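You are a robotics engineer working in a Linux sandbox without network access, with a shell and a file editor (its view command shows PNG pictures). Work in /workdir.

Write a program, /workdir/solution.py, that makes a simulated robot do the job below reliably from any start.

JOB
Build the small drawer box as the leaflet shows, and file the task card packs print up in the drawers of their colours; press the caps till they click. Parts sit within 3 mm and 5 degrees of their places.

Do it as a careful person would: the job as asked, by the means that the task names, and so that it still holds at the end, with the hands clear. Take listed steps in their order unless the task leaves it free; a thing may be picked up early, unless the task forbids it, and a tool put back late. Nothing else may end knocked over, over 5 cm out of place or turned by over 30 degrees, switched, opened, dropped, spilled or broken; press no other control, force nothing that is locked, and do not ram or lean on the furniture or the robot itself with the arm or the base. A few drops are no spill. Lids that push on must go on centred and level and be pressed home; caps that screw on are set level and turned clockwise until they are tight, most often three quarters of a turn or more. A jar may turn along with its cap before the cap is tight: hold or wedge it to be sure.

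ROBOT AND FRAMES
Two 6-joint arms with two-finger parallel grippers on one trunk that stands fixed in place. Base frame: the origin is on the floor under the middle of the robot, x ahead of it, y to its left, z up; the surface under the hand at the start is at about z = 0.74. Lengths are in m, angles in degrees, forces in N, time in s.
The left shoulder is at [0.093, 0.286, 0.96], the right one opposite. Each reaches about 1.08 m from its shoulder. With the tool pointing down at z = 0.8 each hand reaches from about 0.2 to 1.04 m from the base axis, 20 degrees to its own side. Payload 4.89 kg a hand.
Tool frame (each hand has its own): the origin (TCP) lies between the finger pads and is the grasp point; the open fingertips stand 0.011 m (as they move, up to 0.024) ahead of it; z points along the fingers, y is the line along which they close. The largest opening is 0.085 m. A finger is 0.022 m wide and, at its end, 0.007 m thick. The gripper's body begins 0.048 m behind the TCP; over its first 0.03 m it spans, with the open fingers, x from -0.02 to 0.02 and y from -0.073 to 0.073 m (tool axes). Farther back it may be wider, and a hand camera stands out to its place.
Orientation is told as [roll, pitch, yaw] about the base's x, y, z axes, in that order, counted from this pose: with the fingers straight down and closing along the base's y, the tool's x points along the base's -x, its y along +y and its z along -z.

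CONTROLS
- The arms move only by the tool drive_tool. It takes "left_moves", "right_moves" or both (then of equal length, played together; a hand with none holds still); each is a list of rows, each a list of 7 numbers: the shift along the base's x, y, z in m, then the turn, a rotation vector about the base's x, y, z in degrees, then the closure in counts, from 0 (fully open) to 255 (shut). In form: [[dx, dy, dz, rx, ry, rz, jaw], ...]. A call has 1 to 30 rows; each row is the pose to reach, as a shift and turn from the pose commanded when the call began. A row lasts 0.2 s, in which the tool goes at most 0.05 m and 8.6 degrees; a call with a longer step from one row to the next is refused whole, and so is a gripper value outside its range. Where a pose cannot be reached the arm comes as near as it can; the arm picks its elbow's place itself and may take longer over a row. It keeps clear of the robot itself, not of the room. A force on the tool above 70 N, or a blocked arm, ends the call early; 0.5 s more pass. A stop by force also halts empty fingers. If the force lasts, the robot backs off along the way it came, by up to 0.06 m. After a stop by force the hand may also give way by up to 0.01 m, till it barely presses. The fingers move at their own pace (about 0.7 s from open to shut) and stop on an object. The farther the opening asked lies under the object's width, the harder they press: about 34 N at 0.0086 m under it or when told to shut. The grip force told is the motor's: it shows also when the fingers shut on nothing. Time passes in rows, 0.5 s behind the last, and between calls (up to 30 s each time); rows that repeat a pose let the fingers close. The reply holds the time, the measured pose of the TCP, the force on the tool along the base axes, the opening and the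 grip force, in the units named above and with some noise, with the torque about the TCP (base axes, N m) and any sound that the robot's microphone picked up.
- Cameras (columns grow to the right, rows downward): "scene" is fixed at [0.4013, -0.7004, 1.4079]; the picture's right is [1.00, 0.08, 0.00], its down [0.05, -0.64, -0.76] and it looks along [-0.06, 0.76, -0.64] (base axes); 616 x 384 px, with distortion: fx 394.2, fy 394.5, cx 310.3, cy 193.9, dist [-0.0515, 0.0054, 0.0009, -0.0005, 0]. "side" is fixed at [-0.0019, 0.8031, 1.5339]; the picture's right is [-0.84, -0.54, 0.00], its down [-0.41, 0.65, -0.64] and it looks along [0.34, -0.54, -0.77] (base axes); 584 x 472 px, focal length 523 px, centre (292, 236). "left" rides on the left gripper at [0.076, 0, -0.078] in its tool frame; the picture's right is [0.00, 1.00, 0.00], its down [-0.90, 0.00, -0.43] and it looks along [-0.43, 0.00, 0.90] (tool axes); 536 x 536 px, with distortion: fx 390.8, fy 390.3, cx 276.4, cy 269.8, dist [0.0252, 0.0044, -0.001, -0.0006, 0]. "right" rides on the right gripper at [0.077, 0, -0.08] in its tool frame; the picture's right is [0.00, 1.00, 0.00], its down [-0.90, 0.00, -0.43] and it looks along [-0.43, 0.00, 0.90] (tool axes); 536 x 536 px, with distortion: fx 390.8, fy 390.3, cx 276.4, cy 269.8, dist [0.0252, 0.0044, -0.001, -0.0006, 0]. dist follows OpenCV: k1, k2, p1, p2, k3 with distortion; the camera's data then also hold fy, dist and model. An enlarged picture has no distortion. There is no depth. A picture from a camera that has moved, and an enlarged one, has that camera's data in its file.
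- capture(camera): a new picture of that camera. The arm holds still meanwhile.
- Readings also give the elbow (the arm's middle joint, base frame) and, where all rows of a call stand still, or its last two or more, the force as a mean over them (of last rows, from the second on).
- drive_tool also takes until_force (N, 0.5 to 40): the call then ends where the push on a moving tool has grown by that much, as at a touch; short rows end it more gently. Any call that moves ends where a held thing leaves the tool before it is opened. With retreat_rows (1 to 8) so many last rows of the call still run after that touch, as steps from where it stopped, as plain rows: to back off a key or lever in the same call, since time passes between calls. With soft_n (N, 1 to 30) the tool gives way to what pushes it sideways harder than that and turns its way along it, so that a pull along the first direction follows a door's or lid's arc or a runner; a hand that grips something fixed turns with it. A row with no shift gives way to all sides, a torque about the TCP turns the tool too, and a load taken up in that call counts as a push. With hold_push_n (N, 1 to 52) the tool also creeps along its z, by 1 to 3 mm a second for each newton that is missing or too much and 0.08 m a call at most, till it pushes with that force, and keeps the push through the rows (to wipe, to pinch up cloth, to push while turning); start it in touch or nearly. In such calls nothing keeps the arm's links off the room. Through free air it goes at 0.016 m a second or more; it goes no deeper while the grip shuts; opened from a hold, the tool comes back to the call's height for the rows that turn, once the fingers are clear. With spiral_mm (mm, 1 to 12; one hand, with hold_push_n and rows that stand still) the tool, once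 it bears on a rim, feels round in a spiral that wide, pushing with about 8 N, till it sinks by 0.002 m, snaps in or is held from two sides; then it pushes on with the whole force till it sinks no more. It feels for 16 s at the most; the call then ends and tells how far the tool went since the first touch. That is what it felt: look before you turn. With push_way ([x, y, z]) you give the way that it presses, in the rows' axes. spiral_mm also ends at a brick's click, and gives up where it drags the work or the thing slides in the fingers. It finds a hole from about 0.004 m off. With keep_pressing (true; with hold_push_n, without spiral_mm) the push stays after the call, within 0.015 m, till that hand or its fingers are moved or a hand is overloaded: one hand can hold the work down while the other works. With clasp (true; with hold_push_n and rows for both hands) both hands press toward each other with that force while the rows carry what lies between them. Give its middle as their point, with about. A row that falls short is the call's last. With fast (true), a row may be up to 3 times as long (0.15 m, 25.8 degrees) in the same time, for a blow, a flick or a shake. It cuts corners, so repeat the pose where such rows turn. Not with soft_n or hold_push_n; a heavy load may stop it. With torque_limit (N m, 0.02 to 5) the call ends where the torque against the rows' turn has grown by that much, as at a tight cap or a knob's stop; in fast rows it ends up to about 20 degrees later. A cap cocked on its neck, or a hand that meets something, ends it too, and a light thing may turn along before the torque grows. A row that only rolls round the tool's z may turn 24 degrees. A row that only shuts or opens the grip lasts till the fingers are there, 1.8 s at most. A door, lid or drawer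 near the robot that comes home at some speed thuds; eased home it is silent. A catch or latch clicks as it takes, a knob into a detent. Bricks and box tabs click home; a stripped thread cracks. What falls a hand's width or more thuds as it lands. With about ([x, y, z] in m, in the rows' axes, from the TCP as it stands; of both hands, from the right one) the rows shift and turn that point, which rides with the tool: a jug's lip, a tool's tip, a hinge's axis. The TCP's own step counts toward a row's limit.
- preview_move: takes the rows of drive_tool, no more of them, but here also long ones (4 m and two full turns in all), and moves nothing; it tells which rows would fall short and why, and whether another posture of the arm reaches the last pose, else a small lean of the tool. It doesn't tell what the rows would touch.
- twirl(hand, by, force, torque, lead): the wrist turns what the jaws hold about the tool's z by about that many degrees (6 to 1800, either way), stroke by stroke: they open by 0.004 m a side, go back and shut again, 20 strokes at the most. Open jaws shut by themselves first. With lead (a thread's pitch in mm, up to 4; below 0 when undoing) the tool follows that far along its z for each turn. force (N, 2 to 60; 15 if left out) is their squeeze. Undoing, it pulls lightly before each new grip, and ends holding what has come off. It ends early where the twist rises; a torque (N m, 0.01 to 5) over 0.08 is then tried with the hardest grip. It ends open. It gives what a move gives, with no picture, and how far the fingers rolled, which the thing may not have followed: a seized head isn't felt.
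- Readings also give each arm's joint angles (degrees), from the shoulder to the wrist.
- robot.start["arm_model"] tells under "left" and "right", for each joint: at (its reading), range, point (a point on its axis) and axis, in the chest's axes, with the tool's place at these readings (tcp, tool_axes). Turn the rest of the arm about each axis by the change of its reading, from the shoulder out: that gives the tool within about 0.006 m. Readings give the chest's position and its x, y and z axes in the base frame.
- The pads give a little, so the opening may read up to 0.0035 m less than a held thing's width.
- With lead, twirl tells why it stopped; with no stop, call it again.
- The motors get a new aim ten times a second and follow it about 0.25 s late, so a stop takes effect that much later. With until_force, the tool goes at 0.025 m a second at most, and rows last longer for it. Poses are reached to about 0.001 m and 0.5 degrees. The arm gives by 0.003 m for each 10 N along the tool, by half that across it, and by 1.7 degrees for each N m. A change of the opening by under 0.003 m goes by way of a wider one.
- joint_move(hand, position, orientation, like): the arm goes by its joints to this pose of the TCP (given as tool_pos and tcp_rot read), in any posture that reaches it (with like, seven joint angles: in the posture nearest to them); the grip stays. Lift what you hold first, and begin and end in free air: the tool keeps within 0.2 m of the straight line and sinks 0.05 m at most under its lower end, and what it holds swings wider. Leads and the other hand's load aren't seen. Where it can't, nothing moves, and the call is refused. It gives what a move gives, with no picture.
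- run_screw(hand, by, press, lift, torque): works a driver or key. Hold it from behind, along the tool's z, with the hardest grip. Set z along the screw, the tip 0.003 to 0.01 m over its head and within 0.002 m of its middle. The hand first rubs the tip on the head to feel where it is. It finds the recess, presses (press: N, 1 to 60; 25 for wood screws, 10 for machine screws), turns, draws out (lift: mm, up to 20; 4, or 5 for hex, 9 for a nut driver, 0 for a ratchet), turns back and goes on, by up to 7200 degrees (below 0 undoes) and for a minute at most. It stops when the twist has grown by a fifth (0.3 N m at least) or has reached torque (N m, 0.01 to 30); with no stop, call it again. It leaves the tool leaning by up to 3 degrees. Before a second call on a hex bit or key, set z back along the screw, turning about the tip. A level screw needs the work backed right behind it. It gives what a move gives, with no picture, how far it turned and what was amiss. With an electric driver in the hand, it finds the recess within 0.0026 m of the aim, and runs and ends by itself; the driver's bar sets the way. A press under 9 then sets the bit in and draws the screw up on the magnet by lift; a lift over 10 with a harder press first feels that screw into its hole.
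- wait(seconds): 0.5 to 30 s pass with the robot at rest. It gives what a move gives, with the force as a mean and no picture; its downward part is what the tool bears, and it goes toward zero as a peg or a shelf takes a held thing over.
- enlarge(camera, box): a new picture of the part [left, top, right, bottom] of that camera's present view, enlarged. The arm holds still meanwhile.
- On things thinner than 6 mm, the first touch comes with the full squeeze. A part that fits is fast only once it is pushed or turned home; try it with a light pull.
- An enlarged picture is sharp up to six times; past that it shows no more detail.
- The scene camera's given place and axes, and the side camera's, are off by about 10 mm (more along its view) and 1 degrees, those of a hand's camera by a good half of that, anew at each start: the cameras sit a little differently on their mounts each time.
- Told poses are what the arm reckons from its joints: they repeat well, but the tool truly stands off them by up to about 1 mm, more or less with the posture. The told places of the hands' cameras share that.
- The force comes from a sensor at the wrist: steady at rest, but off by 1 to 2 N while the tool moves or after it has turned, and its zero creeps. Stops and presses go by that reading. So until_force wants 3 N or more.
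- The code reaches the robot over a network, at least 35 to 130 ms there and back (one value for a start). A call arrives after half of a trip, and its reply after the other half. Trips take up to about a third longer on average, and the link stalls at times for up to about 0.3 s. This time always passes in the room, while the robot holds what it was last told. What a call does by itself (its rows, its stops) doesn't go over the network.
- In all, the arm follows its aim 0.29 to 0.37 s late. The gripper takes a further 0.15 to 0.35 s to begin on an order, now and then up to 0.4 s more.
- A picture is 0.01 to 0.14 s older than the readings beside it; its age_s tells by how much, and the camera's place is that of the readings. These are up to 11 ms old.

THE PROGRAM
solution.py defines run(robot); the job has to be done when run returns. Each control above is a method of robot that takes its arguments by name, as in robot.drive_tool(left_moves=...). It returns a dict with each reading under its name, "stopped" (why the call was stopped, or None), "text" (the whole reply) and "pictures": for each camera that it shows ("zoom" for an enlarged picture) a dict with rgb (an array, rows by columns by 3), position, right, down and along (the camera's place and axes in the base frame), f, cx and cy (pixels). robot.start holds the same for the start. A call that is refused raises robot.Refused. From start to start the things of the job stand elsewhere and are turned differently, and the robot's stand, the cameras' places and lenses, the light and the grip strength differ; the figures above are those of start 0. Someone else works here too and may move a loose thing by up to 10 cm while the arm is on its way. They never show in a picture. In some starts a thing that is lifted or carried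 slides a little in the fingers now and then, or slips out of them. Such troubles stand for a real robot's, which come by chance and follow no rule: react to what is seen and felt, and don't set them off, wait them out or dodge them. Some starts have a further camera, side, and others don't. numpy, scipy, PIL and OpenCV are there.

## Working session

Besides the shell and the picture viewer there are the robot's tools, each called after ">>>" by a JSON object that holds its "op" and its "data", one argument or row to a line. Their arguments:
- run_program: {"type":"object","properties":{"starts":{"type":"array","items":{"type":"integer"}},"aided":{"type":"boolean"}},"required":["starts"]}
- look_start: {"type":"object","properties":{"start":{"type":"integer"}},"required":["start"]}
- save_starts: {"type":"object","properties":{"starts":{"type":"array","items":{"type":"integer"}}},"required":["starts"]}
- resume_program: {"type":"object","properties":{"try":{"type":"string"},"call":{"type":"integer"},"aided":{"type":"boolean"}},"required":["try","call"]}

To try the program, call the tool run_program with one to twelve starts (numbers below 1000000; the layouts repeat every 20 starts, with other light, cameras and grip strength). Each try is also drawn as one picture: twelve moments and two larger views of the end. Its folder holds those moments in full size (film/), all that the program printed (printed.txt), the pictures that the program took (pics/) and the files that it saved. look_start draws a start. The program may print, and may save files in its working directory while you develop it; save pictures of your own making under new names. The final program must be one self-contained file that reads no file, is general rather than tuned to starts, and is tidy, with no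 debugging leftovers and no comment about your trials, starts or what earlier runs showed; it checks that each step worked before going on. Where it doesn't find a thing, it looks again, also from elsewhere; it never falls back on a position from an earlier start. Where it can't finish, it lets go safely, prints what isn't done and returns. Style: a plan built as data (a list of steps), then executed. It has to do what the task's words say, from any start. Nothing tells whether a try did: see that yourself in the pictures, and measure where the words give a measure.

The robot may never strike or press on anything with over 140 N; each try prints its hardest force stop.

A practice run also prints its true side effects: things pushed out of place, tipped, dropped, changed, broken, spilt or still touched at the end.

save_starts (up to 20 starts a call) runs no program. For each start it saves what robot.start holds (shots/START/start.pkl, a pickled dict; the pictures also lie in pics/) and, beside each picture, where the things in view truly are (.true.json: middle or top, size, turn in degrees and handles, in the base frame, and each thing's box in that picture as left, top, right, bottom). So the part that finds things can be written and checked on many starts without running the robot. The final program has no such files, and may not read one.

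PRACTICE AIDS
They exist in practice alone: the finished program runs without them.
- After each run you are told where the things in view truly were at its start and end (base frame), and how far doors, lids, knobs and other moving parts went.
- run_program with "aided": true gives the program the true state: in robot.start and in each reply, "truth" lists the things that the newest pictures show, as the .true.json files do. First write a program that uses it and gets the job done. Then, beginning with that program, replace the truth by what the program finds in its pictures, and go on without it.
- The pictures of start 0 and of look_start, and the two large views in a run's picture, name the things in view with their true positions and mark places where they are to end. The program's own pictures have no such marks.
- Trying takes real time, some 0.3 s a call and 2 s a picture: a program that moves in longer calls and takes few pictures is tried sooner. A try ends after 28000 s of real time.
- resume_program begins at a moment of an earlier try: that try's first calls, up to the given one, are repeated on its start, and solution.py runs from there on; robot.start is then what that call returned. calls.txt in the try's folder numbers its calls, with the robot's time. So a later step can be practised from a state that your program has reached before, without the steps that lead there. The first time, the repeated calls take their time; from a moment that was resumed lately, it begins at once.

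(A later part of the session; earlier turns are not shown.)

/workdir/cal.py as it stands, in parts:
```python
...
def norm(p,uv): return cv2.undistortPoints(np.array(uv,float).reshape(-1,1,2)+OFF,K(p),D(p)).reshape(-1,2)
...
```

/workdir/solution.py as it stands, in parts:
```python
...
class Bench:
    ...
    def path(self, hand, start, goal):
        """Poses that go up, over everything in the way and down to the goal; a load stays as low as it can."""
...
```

>>> {"op": "run_program", "data": {
  "starts": [1060,1062,1065,1067,1071,1074,1076,1077,1078,1097]
}}

```text
start 1060: the program ran to its end; ended at 1465 s after 835 calls; force stops 0; side effects: none; picture: runs/056_start1060/film.png
truly, at the start (base frame, m): drawer box frame middle [0.466, 0.11, 0.818], turned -79.0 degrees; side panel middle [0.485, -0.024, 0.81], turned -90.0 degrees; side panel middle [0.485, -0.104, 0.81], turned -90.0 degrees; back panel middle [0.485, -0.062, 0.81], turned -90.0 degrees; green card drawer middle [0.459, 0.341, 0.76], turned -52.0 degrees; green task card pack middle [0.36, -0.317, 0.752], turned -93.0 degrees; green task card pack middle [0.317, -0.106, 0.755], turned -67.0 degrees; yellow card drawer middle [0.26, 0.545, 0.76], turned 12.0 degrees; yellow task card pack middle [0.275, -0.031, 0.755], turned -92.0 degrees; yellow task card pack middle [0.37, -0.259, 0.755], turned -88.0 degrees; pink card drawer middle [0.416, 0.48, 0.76], turned -90.0 degrees; pink task card pack middle [0.248, -0.242, 0.755], turned -159.0 degrees; pink task card pack middle [0.295, 0.045, 0.752], turned 127.0 degrees; blue card drawer middle [0.289, 0.359, 0.76], turned 86.0 degrees; blue task card pack middle [0.243, 0.19, 0.749], turned 143.0 degrees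; blue task card pack middle [0.37, -0.183, 0.755], turned -88.0 degrees
truly, at the end (base frame, m): drawer box frame middle [0.447, 0.111, 0.818], turned -89.0 degrees; side panel middle [0.448, 0.056, 0.816], turned 91.0 degrees; side panel middle [0.447, 0.165, 0.816], turned -89.0 degrees; back panel middle [0.495, 0.111, 0.816], turned 1.0 degrees; green card drawer middle [0.439, 0.11, 0.766], turned -89.0 degrees; green task card pack middle [0.448, 0.085, 0.765], turned -90.0 degrees; green task card pack middle [0.447, 0.136, 0.765], turned -88.0 degrees; yellow card drawer middle [0.439, 0.11, 0.799], turned -89.0 degrees; yellow task card pack middle [0.447, 0.085, 0.798], turned -89.0 degrees; yellow task card pack middle [0.445, 0.135, 0.798], turned -89.0 degrees; pink card drawer middle [0.439, 0.11, 0.832], turned -89.0 degrees; pink task card pack middle [0.446, 0.136, 0.831], turned -89.0 degrees; pink task card pack middle [0.448, 0.085, 0.831], turned -90.0 degrees; blue card drawer middle [0.439, 0.11, 0.865], turned -89.0 degrees; blue task card pack middle [0.448, 0.136, 0.864], turned -89.0 degrees; blue task card pack middle [0.449, 0.085, 0.864], turned -89.0 degrees
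The box is built and the packs are filed.

start 1062: the program ran to its end; ended at 1646 s after 956 calls; force stops 0; side effects: none; picture: runs/056_start1062/film.png
truly, at the start (base frame, m): drawer box frame middle [0.472, 0.088, 0.818], turned -77.0 degrees; side panel middle [0.485, -0.074, 0.81], turned -90.0 degrees; side panel middle [0.485, -0.154, 0.81], turned -90.0 degrees; back panel middle [0.485, -0.112, 0.81], turned -90.0 degrees; green card drawer middle [0.416, 0.28, 0.76], turned -90.0 degrees; green task card pack middle [0.266, 0.073, 0.749], turned 122.0 degrees; green task card pack middle [0.524, -0.25, 0.755], turned 38.0 degrees; yellow card drawer middle [0.455, 0.476, 0.76], turned 94.0 degrees; yellow task card pack middle [0.302, -0.012, 0.749], turned 77.0 degrees; yellow task card pack middle [0.232, -0.434, 0.749], turned 150.0 degrees; pink card drawer middle [0.663, 0.432, 0.754], turned 174.0 degrees; pink task card pack middle [0.211, -0.274, 0.753], turned 11.0 degrees; pink task card pack middle [0.271, -0.075, 0.755], turned -87.0 degrees; blue card drawer middle [0.271, 0.237, 0.76], turned -19.0 degrees; blue task card pack middle [0.266, -0.193, 0.755], turned 83.0 degrees; blue task card pack middle [0.423, -0.239, 0.755], turned -79.0 degrees
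truly, at the end (base frame, m): drawer box frame middle [0.493, 0.099, 0.818], turned -91.0 degrees; side panel middle [0.493, 0.045, 0.816], turned 89.0 degrees; side panel middle [0.494, 0.154, 0.816], turned -90.0 degrees; back panel middle [0.541, 0.099, 0.816], turned -1.0 degrees; green card drawer middle [0.484, 0.099, 0.766], turned -91.0 degrees; green task card pack middle [0.494, 0.125, 0.765], turned -91.0 degrees; green task card pack middle [0.492, 0.073, 0.765], turned -91.0 degrees; yellow card drawer middle [0.485, 0.099, 0.799], turned -90.0 degrees; yellow task card pack middle [0.493, 0.123, 0.798], turned -88.0 degrees; yellow task card pack middle [0.491, 0.074, 0.798], turned -91.0 degrees; pink card drawer middle [0.485, 0.098, 0.832], turned -91.0 degrees; pink task card pack middle [0.493, 0.073, 0.831], turned -92.0 degrees; pink task card pack middle [0.493, 0.124, 0.831], turned -89.0 degrees; blue card drawer middle [0.484, 0.1, 0.865], turned -91.0 degrees; blue task card pack middle [0.492, 0.073, 0.864], turned -91.0 degrees; blue task card pack middle [0.493, 0.125, 0.864], turned -90.0 degrees
While trying to file green pack 2: the green pack is not where it was seen.
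While trying to file green pack 2: the green drawer is not where it was.
The box is built and the packs are filed.

start 1065: the program ran to its end; ended at 1615 s after 890 calls; force stops 0; side effects: none; picture: runs/056_start1065/film.png
truly, at the start (base frame, m): drawer box frame middle [0.438, 0.086, 0.818], turned -53.0 degrees; side panel middle [0.527, -0.071, 0.81], turned -86.0 degrees; side panel middle [0.533, -0.151, 0.81], turned -86.0 degrees; back panel middle [0.53, -0.109, 0.81], turned -86.0 degrees; green card drawer middle [0.466, 0.28, 0.76], turned -90.0 degrees; green task card pack middle [0.436, -0.18, 0.755], turned -148.0 degrees; green task card pack middle [0.287, 0.046, 0.749], turned -129.0 degrees; yellow card drawer middle [0.32, 0.425, 0.76], turned -173.0 degrees; yellow task card pack middle [0.348, -0.079, 0.755], turned 41.0 degrees; yellow task card pack middle [0.45, -0.309, 0.755], turned -170.0 degrees; pink card drawer middle [0.466, 0.43, 0.76], turned -90.0 degrees; pink task card pack middle [0.363, -0.27, 0.755], turned 110.0 degrees; pink task card pack middle [0.595, 0.052, 0.749], turned 3.0 degrees; blue card drawer middle [0.341, 0.28, 0.76], turned -90.0 degrees; blue task card pack middle [0.258, -0.216, 0.752], turned 11.0 degrees; blue task card pack middle [0.372, -0.389, 0.752], turned 63.0 degrees
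truly, at the end (base frame, m): drawer box frame middle [0.516, 0.097, 0.818], turned -90.0 degrees; side panel middle [0.517, 0.151, 0.816], turned -90.0 degrees; back panel middle [0.564, 0.096, 0.816], turned 0.0 degrees; green card drawer middle [0.508, 0.096, 0.766], turned -90.0 degrees; green task card pack middle [0.517, 0.122, 0.765], turned -91.0 degrees; green task card pack middle [0.516, 0.07, 0.765], turned -90.0 degrees; yellow card drawer middle [0.507, 0.097, 0.799], turned -90.0 degrees; yellow task card pack middle [0.514, 0.072, 0.798], turned -91.0 degrees; pink card drawer middle [0.507, 0.096, 0.832], turned -90.0 degrees; pink task card pack middle [0.515, 0.122, 0.831], turned -90.0 degrees; pink task card pack middle [0.514, 0.07, 0.831], turned -90.0 degrees; blue card drawer middle [0.508, 0.097, 0.865], turned -90.0 degrees; box top middle [0.516, 0.097, 0.896], turned 90.0 degrees; corner cap middle [0.559, 0.155, 0.894], turned 68.0 degrees; corner cap middle [0.474, 0.156, 0.894], turned -101.0 degrees; corner cap middle [0.558, 0.038, 0.894], turned -177.0 degrees
While trying to start the green drawer on its runners: the green drawer is not where it was seen.
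While trying to file green pack 2: the green drawer is not where it was.
The box is built and the packs are filed.

start 1067: the program ran to its end; ended at 1334 s after 836 calls; force stops 0; side effects: none; picture: runs/056_start1067/film.png
truly, at the start (base frame, m): drawer box frame middle [0.418, 0.149, 0.818], turned -91.0 degrees; side panel middle [0.485, -0.024, 0.81], turned -90.0 degrees; side panel middle [0.485, -0.104, 0.81], turned -90.0 degrees; back panel middle [0.485, -0.062, 0.81], turned -90.0 degrees; green card drawer middle [0.261, 0.19, 0.754], turned -91.0 degrees; green task card pack middle [0.24, -0.173, 0.755], turned 31.0 degrees; green task card pack middle [0.456, -0.392, 0.749], turned -59.0 degrees; yellow card drawer middle [0.269, 0.538, 0.76], turned 20.0 degrees; yellow task card pack middle [0.311, -0.039, 0.755], turned 35.0 degrees; yellow task card pack middle [0.298, -0.333, 0.752], turned -179.0 degrees; pink card drawer middle [0.435, 0.53, 0.76], turned -92.0 degrees; pink task card pack middle [0.221, -0.275, 0.754], turned -66.0 degrees; pink task card pack middle [0.517, -0.151, 0.755], turned -99.0 degrees; blue card drawer middle [0.254, 0.337, 0.76], turned 130.0 degrees; blue task card pack middle [0.268, 0.073, 0.749], turned 162.0 degrees; blue task card pack middle [0.389, -0.231, 0.755], turned -77.0 degrees
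truly, at the end (base frame, m): drawer box frame middle [0.437, 0.149, 0.818], turned -90.0 degrees; side panel middle [0.438, 0.094, 0.816], turned 90.0 degrees; side panel middle [0.437, 0.203, 0.816], turned -90.0 degrees; back panel middle [0.485, 0.148, 0.816], turned 0.0 degrees; green card drawer middle [0.429, 0.148, 0.766], turned -90.0 degrees; green task card pack middle [0.435, 0.173, 0.765], turned -89.0 degrees; yellow card drawer middle [0.429, 0.148, 0.799], turned -90.0 degrees; yellow task card pack middle [0.437, 0.122, 0.798], turned -91.0 degrees; yellow task card pack middle [0.436, 0.173, 0.798], turned -89.0 degrees; pink card drawer middle [0.428, 0.148, 0.832], turned -90.0 degrees; pink task card pack middle [0.436, 0.122, 0.831], turned -90.0 degrees; pink task card pack middle [0.436, 0.173, 0.831], turned -90.0 degrees; blue card drawer middle [0.428, 0.149, 0.865], turned -90.0 degrees; blue task card pack middle [0.437, 0.123, 0.864], turned -90.0 degrees; box top middle [0.436, 0.148, 0.896], turned -90.0 degrees; corner cap middle [0.48, 0.09, 0.894], turned -61.0 degrees
While trying to stand the frame with its front to the robot: the frame does not lie where it was put.
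The box is built and the packs are filed.

start 1071: the program ran to its end; ended at 1640 s after 863 calls; force stops 0; side effects: none; picture: runs/056_start1071/film.png
truly, at the start (base frame, m): drawer box frame middle [0.474, 0.054, 0.818], turned -90.0 degrees; side panel middle [0.485, -0.124, 0.81], turned -90.0 degrees; side panel middle [0.485, -0.204, 0.81], turned -90.0 degrees; back panel middle [0.485, -0.162, 0.81], turned -90.0 degrees; green card drawer middle [0.267, 0.051, 0.754], turned -139.0 degrees; green task card pack middle [0.275, -0.325, 0.755], turned -39.0 degrees; green task card pack middle [0.37, -0.207, 0.755], turned -88.0 degrees; yellow card drawer middle [0.291, 0.38, 0.76], turned -90.0 degrees; yellow task card pack middle [0.222, -0.094, 0.755], turned -157.0 degrees; yellow task card pack middle [0.434, -0.374, 0.755], turned 172.0 degrees; pink card drawer middle [0.416, 0.38, 0.76], turned -90.0 degrees; pink task card pack middle [0.287, -0.472, 0.749], turned 129.0 degrees; pink task card pack middle [0.374, -0.108, 0.755], turned 140.0 degrees; blue card drawer middle [0.341, 0.223, 0.76], turned -144.0 degrees; blue task card pack middle [0.237, -0.222, 0.755], turned 83.0 degrees; blue task card pack middle [0.379, -0.289, 0.755], turned 90.0 degrees
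truly, at the end (base frame, m): drawer box frame middle [0.453, 0.026, 0.818], turned -91.0 degrees; side panel middle [0.453, -0.029, 0.816], turned 89.0 degrees; side panel middle [0.455, 0.08, 0.816], turned -91.0 degrees; back panel middle [0.501, 0.025, 0.816], turned -1.0 degrees; green card drawer middle [0.445, 0.026, 0.766], turned -91.0 degrees; green task card pack middle [0.454, 0.051, 0.765], turned -91.0 degrees; green task card pack middle [0.453, 0.0, 0.765], turned -92.0 degrees; yellow card drawer middle [0.445, 0.026, 0.799], turned -91.0 degrees; yellow task card pack middle [0.452, 0.051, 0.798], turned -91.0 degrees; yellow task card pack middle [0.452, 0.0, 0.798], turned -92.0 degrees; pink card drawer middle [0.446, 0.026, 0.832], turned -91.0 degrees; pink task card pack middle [0.453, 0.052, 0.831], turned -92.0 degrees; pink task card pack middle [0.452, 0.001, 0.831], turned -91.0 degrees; blue card drawer middle [0.445, 0.025, 0.865], turned -91.0 degrees; blue task card pack middle [0.455, 0.051, 0.864], turned -92.0 degrees; blue task card pack middle [0.453, 0.0, 0.864], turned -91.0 degrees
While trying to set cap 1 on its pin: something slipped out of the left hand.
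While trying to set cap 1 on its pin: the cap is out of reach.
While trying to set cap 1 on its pin: the cap is out of reach.
While trying to set cap 1 on its pin: the cap is out of reach.
While trying to set cap 1 on its pin: the cap is out of reach.
While trying to set cap 1 on its pin: the cap is out of reach.
While trying to set cap 1 on its pin: the cap is out of reach.
While trying to set cap 1 on its pin: the cap is out of reach.
While trying to set cap 1 on its pin: the cap is out of reach.
Not done: set cap 1 on its pin; press cap 1 till it clicks; set cap 2 on its pin; press cap 2 till it clicks; set cap 3 on its pin; press cap 3 till it clicks; set cap 4 on its pin; press cap 4 till it clicks.

start 1074: the program ran to its end; ended at 1319 s after 794 calls; force stops 0; side effects: none; picture: runs/056_start1074/film.png
truly, at the start (base frame, m): drawer box frame middle [0.508, -0.006, 0.818], turned -77.0 degrees; side panel middle [0.532, -0.155, 0.81], turned -89.0 degrees; side panel middle [0.535, -0.235, 0.81], turned -89.0 degrees; back panel middle [0.533, -0.193, 0.81], turned -89.0 degrees; green card drawer middle [0.469, 0.191, 0.76], turned 101.0 degrees; green task card pack middle [0.439, -0.515, 0.749], turned 2.0 degrees; green task card pack middle [0.368, -0.008, 0.749], turned 147.0 degrees; yellow card drawer middle [0.291, 0.328, 0.76], turned 89.0 degrees; yellow task card pack middle [0.439, -0.268, 0.755], turned 138.0 degrees; yellow task card pack middle [0.312, -0.281, 0.755], turned 64.0 degrees; pink card drawer middle [0.466, 0.33, 0.76], turned -90.0 degrees; pink task card pack middle [0.351, -0.502, 0.749], turned 107.0 degrees; pink task card pack middle [0.319, -0.102, 0.752], turned -103.0 degrees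; blue card drawer middle [0.341, 0.18, 0.76], turned -90.0 degrees; blue task card pack middle [0.287, -0.398, 0.755], turned -174.0 degrees; blue task card pack middle [0.39, -0.379, 0.755], turned -37.0 degrees
truly, at the end (base frame, m): drawer box frame middle [0.488, 0.006, 0.818], turned -90.0 degrees; side panel middle [0.488, 0.06, 0.816], turned -90.0 degrees; side panel middle [0.489, -0.049, 0.816], turned 90.0 degrees; back panel middle [0.535, 0.006, 0.816], turned 0.0 degrees; green card drawer middle [0.48, 0.006, 0.766], turned -90.0 degrees; green task card pack middle [0.488, 0.032, 0.765], turned -89.0 degrees; green task card pack middle [0.488, -0.019, 0.765], turned -90.0 degrees; yellow card drawer middle [0.479, 0.005, 0.799], turned -90.0 degrees; yellow task card pack middle [0.486, -0.021, 0.798], turned -90.0 degrees; yellow task card pack middle [0.486, 0.03, 0.798], turned -89.0 degrees; pink card drawer middle [0.48, 0.006, 0.832], turned -90.0 degrees; pink task card pack middle [0.486, 0.03, 0.831], turned -89.0 degrees; pink task card pack middle [0.487, -0.019, 0.831], turned -90.0 degrees; blue card drawer middle [0.48, 0.006, 0.865], turned -90.0 degrees; blue task card pack middle [0.488, -0.019, 0.864], turned -90.0 degrees; blue task card pack middle [0.488, 0.031, 0.864], turned -89.0 degrees
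While trying to start the yellow drawer on its runners: something slipped out of the left hand.
The box is built and the packs are filed.

start 1076: the program ran to its end; ended at 1395 s after 802 calls; force stops 0; side effects: none; picture: runs/056_start1076/film.png
truly, at the start (base frame, m): drawer box frame middle [0.512, 0.069, 0.818], turned 81.0 degrees; side panel middle [0.535, -0.074, 0.81], turned -90.0 degrees; side panel middle [0.535, -0.154, 0.81], turned -90.0 degrees; back panel middle [0.535, -0.112, 0.81], turned -90.0 degrees; green card drawer middle [0.457, 0.267, 0.76], turned 20.0 degrees; green task card pack middle [0.258, -0.234, 0.752], turned -5.0 degrees; green task card pack middle [0.327, -0.036, 0.754], turned 9.0 degrees; yellow card drawer middle [0.341, 0.43, 0.76], turned -90.0 degrees; yellow task card pack middle [0.304, -0.139, 0.755], turned -87.0 degrees; yellow task card pack middle [0.42, -0.309, 0.755], turned -88.0 degrees; pink card drawer middle [0.652, 0.47, 0.757], turned -155.0 degrees; pink task card pack middle [0.264, -0.36, 0.753], turned 155.0 degrees; pink task card pack middle [0.399, -0.229, 0.755], turned 82.0 degrees; blue card drawer middle [0.297, 0.289, 0.76], turned -68.0 degrees; blue task card pack middle [0.409, -0.427, 0.749], turned -161.0 degrees; blue task card pack middle [0.3, 0.058, 0.749], turned -56.0 degrees
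truly, at the end (base frame, m): drawer box frame middle [0.532, 0.099, 0.818], turned -90.0 degrees; side panel middle [0.533, 0.153, 0.816], turned -90.0 degrees; side panel middle [0.532, 0.044, 0.816], turned 90.0 degrees; back panel middle [0.58, 0.099, 0.816], turned 0.0 degrees; green card drawer middle [0.523, 0.099, 0.766], turned -90.0 degrees; green task card pack middle [0.531, 0.124, 0.765], turned -90.0 degrees; green task card pack middle [0.53, 0.074, 0.765], turned -90.0 degrees; yellow card drawer middle [0.523, 0.099, 0.799], turned -90.0 degrees; yellow task card pack middle [0.53, 0.074, 0.798], turned -90.0 degrees; yellow task card pack middle [0.53, 0.125, 0.798], turned -90.0 degrees; pink card drawer middle [0.523, 0.099, 0.832], turned -90.0 degrees; pink task card pack middle [0.53, 0.124, 0.831], turned -90.0 degrees; pink task card pack middle [0.53, 0.073, 0.831], turned -92.0 degrees; blue card drawer middle [0.523, 0.099, 0.865], turned -90.0 degrees; blue task card pack middle [0.532, 0.125, 0.864], turned -90.0 degrees; blue task card pack middle [0.531, 0.073, 0.864], turned -91.0 degrees
While trying to start the yellow drawer on its runners: the yellow drawer is not where it was seen.
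The box is built and the packs are filed.

start 1077: the program ran to its end; ended at 1356 s after 779 calls; force stops 0; side effects: none; picture: runs/056_start1077/film.png
truly, at the start (base frame, m): drawer box frame middle [0.514, 0.05, 0.818], turned -87.0 degrees; side panel middle [0.535, -0.074, 0.81], turned -90.0 degrees; side panel middle [0.535, -0.154, 0.81], turned -90.0 degrees; back panel middle [0.535, -0.112, 0.81], turned -90.0 degrees; green card drawer middle [0.482, 0.277, 0.76], turned -89.0 degrees; green task card pack middle [0.286, -0.25, 0.755], turned 173.0 degrees; green task card pack middle [0.42, -0.157, 0.755], turned -88.0 degrees; yellow card drawer middle [0.319, 0.371, 0.76], turned 9.0 degrees; yellow task card pack middle [0.3, 0.013, 0.749], turned -61.0 degrees; yellow task card pack middle [0.42, -0.309, 0.755], turned -88.0 degrees; pink card drawer middle [0.479, 0.427, 0.76], turned -89.0 degrees; pink task card pack middle [0.409, -0.419, 0.749], turned 29.0 degrees; pink task card pack middle [0.278, -0.159, 0.755], turned 114.0 degrees; blue card drawer middle [0.346, 0.204, 0.76], turned 113.0 degrees; blue task card pack middle [0.318, -0.354, 0.754], turned 28.0 degrees; blue task card pack middle [0.377, -0.245, 0.755], turned -106.0 degrees
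truly, at the end (base frame, m): drawer box frame middle [0.467, 0.06, 0.818], turned -90.0 degrees; side panel middle [0.468, 0.115, 0.816], turned -90.0 degrees; side panel middle [0.467, 0.006, 0.816], turned 90.0 degrees; back panel middle [0.515, 0.06, 0.816], turned 0.0 degrees; green card drawer middle [0.459, 0.061, 0.766], turned -90.0 degrees; green task card pack middle [0.467, 0.087, 0.765], turned -90.0 degrees; green task card pack middle [0.467, 0.036, 0.765], turned -91.0 degrees; yellow card drawer middle [0.459, 0.06, 0.799], turned -90.0 degrees; yellow task card pack middle [0.467, 0.085, 0.798], turned -90.0 degrees; yellow task card pack middle [0.466, 0.034, 0.798], turned -90.0 degrees; pink card drawer middle [0.459, 0.06, 0.832], turned -91.0 degrees; pink task card pack middle [0.467, 0.085, 0.831], turned -90.0 degrees; pink task card pack middle [0.467, 0.035, 0.831], turned -91.0 degrees; blue card drawer middle [0.459, 0.06, 0.865], turned -90.0 degrees; blue task card pack middle [0.469, 0.085, 0.864], turned -90.0 degrees; blue task card pack middle [0.467, 0.035, 0.864], turned -90.0 degrees
The box is built and the packs are filed.

start 1078: the program ran to its end; ended at 1604 s after 904 calls; force stops 0; side effects: none; picture: runs/056_start1078/film.png
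truly, at the start (base frame, m): drawer box frame middle [0.583, 0.2, 0.818], turned -81.0 degrees; side panel middle [0.635, 0.026, 0.81], turned -90.0 degrees; side panel middle [0.635, -0.054, 0.81], turned -90.0 degrees; back panel middle [0.635, -0.012, 0.81], turned -90.0 degrees; green card drawer middle [0.793, 0.498, 0.754], turned -177.0 degrees; green task card pack middle [0.465, -0.15, 0.755], turned 36.0 degrees; green task card pack middle [0.41, 0.18, 0.749], turned -51.0 degrees; yellow card drawer middle [0.4, 0.521, 0.76], turned -54.0 degrees; yellow task card pack middle [0.373, 0.041, 0.755], turned -10.0 degrees; yellow task card pack middle [0.509, -0.268, 0.753], turned -178.0 degrees; pink card drawer middle [0.566, 0.53, 0.76], turned -90.0 degrees; pink task card pack middle [0.433, -0.334, 0.749], turned -170.0 degrees; pink task card pack middle [0.542, 0.074, 0.753], turned -94.0 degrees; blue card drawer middle [0.397, 0.312, 0.76], turned -104.0 degrees; blue task card pack middle [0.513, -0.022, 0.755], turned 106.0 degrees; blue task card pack middle [0.554, -0.108, 0.755], turned -94.0 degrees
truly, at the end (base frame, m): drawer box frame middle [0.642, 0.19, 0.818], turned -90.0 degrees; side panel middle [0.643, 0.245, 0.816], turned -90.0 degrees; side panel middle [0.643, 0.136, 0.816], turned 90.0 degrees; back panel middle [0.69, 0.19, 0.816], turned -180.0 degrees; green card drawer middle [0.635, 0.19, 0.766], turned -89.0 degrees; green task card pack middle [0.642, 0.164, 0.765], turned -89.0 degrees; green task card pack middle [0.642, 0.216, 0.765], turned -89.0 degrees; yellow card drawer middle [0.634, 0.19, 0.799], turned -90.0 degrees; yellow task card pack middle [0.641, 0.216, 0.798], turned -89.0 degrees; yellow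 task card pack middle [0.642, 0.165, 0.798], turned -90.0 degrees; pink card drawer middle [0.635, 0.19, 0.832], turned -90.0 degrees; pink task card pack middle [0.643, 0.165, 0.831], turned -90.0 degrees; pink task card pack middle [0.642, 0.215, 0.831], turned -88.0 degrees; blue card drawer middle [0.634, 0.19, 0.865], turned -90.0 degrees; blue task card pack middle [0.643, 0.216, 0.864], turned -90.0 degrees; blue task card pack middle [0.643, 0.165, 0.864], turned -90.0 degrees
While trying to start the green drawer on its runners: the green drawer is not where it was seen.
While trying to set cap 4 on its pin: the cap is not where it was seen.
The box is built and the packs are filed.

start 1097: the program ran to its end; ended at 1264 s after 757 calls; force stops 0; side effects: none; picture: runs/056_start1097/film.png
truly, at the start (base frame, m): drawer box frame middle [0.514, 0.05, 0.818], turned -87.0 degrees; side panel middle [0.535, -0.074, 0.81], turned -90.0 degrees; side panel middle [0.535, -0.154, 0.81], turned -90.0 degrees; back panel middle [0.535, -0.112, 0.81], turned -90.0 degrees; green card drawer middle [0.482, 0.277, 0.76], turned -89.0 degrees; green task card pack middle [0.286, -0.25, 0.755], turned 173.0 degrees; green task card pack middle [0.42, -0.157, 0.755], turned -88.0 degrees; yellow card drawer middle [0.319, 0.371, 0.76], turned 9.0 degrees; yellow task card pack middle [0.3, 0.013, 0.749], turned -61.0 degrees; yellow task card pack middle [0.42, -0.309, 0.755], turned -88.0 degrees; pink card drawer middle [0.479, 0.427, 0.76], turned -89.0 degrees; pink task card pack middle [0.409, -0.419, 0.749], turned 29.0 degrees; pink task card pack middle [0.278, -0.159, 0.755], turned 114.0 degrees; blue card drawer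 middle [0.346, 0.204, 0.76], turned 113.0 degrees; blue task card pack middle [0.318, -0.354, 0.754], turned 28.0 degrees; blue task card pack middle [0.377, -0.245, 0.755], turned -106.0 degrees
truly, at the end (base frame, m): drawer box frame middle [0.469, 0.063, 0.818], turned -91.0 degrees; side panel middle [0.469, 0.117, 0.816], turned -91.0 degrees; side panel middle [0.468, 0.008, 0.816], turned 89.0 degrees; back panel middle [0.517, 0.062, 0.816], turned -1.0 degrees; green card drawer middle [0.461, 0.062, 0.766], turned -91.0 degrees; green task card pack middle [0.469, 0.088, 0.765], turned -90.0 degrees; green task card pack middle [0.469, 0.037, 0.765], turned -91.0 degrees; yellow card drawer middle [0.461, 0.063, 0.799], turned -90.0 degrees; yellow task card pack middle [0.468, 0.088, 0.798], turned -90.0 degrees; yellow task card pack middle [0.468, 0.038, 0.798], turned -91.0 degrees; pink card drawer middle [0.46, 0.062, 0.832], turned -90.0 degrees; pink task card pack middle [0.468, 0.088, 0.831], turned -90.0 degrees; pink task card pack middle [0.468, 0.037, 0.831], turned -90.0 degrees; blue card drawer middle [0.46, 0.062, 0.865], turned -90.0 degrees; blue task card pack middle [0.468, 0.087, 0.864], turned -89.0 degrees; blue task card pack middle [0.469, 0.036, 0.864], turned -90.0 degrees
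The box is built and the packs are filed.
```

```bash
cd /workdir && cmp solution.py final_056.py && python3 - <<'E'
import cv2,glob,numpy as np,os
def tile(f,d):
    im=cv2.resize(cv2.imread(f),(300,300)); im=np.clip(255*(im/255.)**.7,0,255).astype(np.uint8)
    cv2.putText(im,d[-4:]+' '+os.path.basename(f)[:-4],(4,16),0,.5,(0,255,255),1); return im
def pics(d): return sorted(glob.glob(d+'/pics/*.png'),key=lambda f:int(os.path.basename(f).split('_')[0]))
ims=[tile(pics(d)[-1],d) for d in sorted(glob.glob('runs/056_start*')) if '1071' not in d]
d='runs/056_start1071'; ims+=[tile(f,d) for f in pics(d)[-6:]]
cv2.imwrite('v/m.png',np.vstack([np.hstack(ims[i:i+5]) for i in range(0,15,5)]))
T={1060:((447,111,-89),[(448,85),(447,136),(447,85),(445,135),(446,136),(448,85),(448,136),(449,85)]),
1062:((493,99,-91),[(494,125),(492,73),(493,123),(491,74),(493,73),(493,124),(492,73),(493,125)]),
1065:((516,97,-90),[(517,122),(516,70),(514,72),(515,122),(514,70)]),
1067:((437,149,-90),[(435,173),(437,122),(436,173),(436,122),(436,173),(437,123)]),
1074:((488,6,-90),[(488,32),(488,-19),(486,-21),(486,30),(486,30),(487,-19),(488,-19),(488,31)]),
1076:((532,99,-90),[(531,124),(530,74),(530,74),(530,125),(530,124),(530,73),(532,125),(531,73)]),
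1077:((467,60,-90),[(467,87),(467,36),(467,85),(466,34),(467,85),(467,35),(469,85),(467,35)]),
1078:((642,190,-90),[(642,164),(642,216),(641,216),(642,165),(643,165),(642,215),(643,216),(643,165)]),
1097:((469,63,-91),[(469,88),(469,37),(468,88),(468,38),(468,88),(468,37),(468,87),(469,36)])}
for s,((x,y,a),P) in T.items():
    t=np.radians(a+90); R=np.array([[np.cos(t),np.sin(t)],[-np.sin(t),np.cos(t)]])
    Q=(np.array(P)-[x,y])@R.T; Q[:,1]=np.abs(Q[:,1])-25.5
    print(s,len(P),np.round(np.linalg.norm(Q,axis=1).max(),1),end='; ')
E
echo; grep -n "#" solution.py | grep -iv "^[0-9]*:# ---" | grep -i "start [0-9]\|run [0-9]\|trial\|tried\|earlier\|debug"; grep -n "^import\|^from\|print(" solution.py
```

```text
1060 8 2.2; 1062 8 1.6; 1065 5 2.5; 1067 6 2.5; 1074 8 2.5; 1076 8 2.1; 1077 8 2.1; 1078 8 1.1; 1097 8 2.1; 
5:import itertools
6:from collections import Counter
7:from dataclasses import dataclass, field
8:from functools import cached_property, lru_cache
10:import cv2
11:import numpy as np
12:from scipy.optimize import least_squares
13:from scipy.spatial.transform import Rotation
2160:            print(f"While trying to {step.text}: {setback}.")
2174:    print(f"Not done: {undone}." if undone else "The box is built and the packs are filed.")
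```

View /workdir/v/m.png

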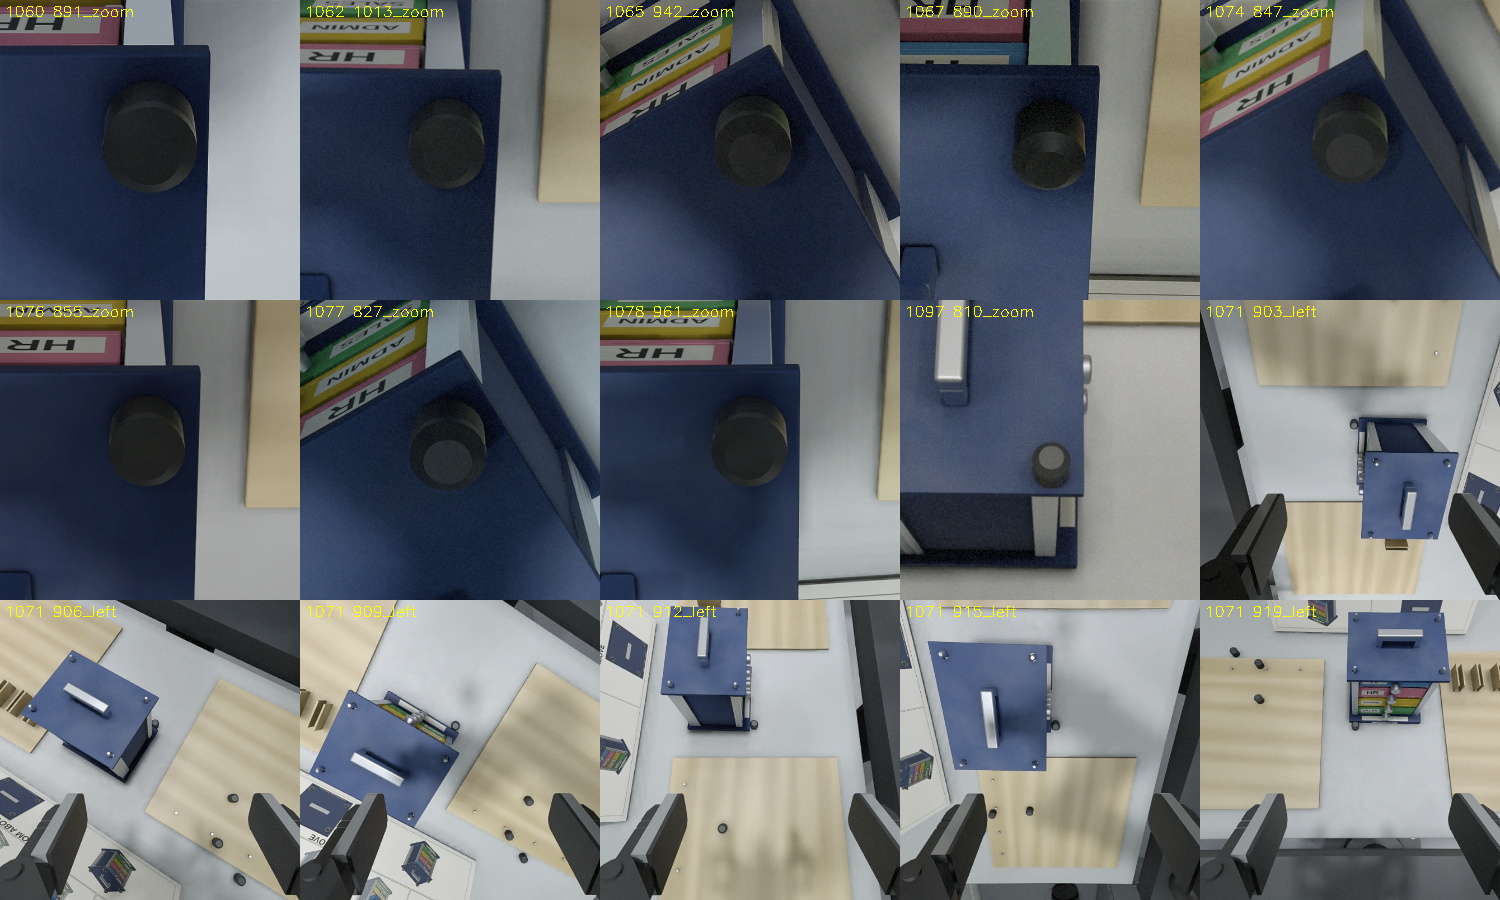

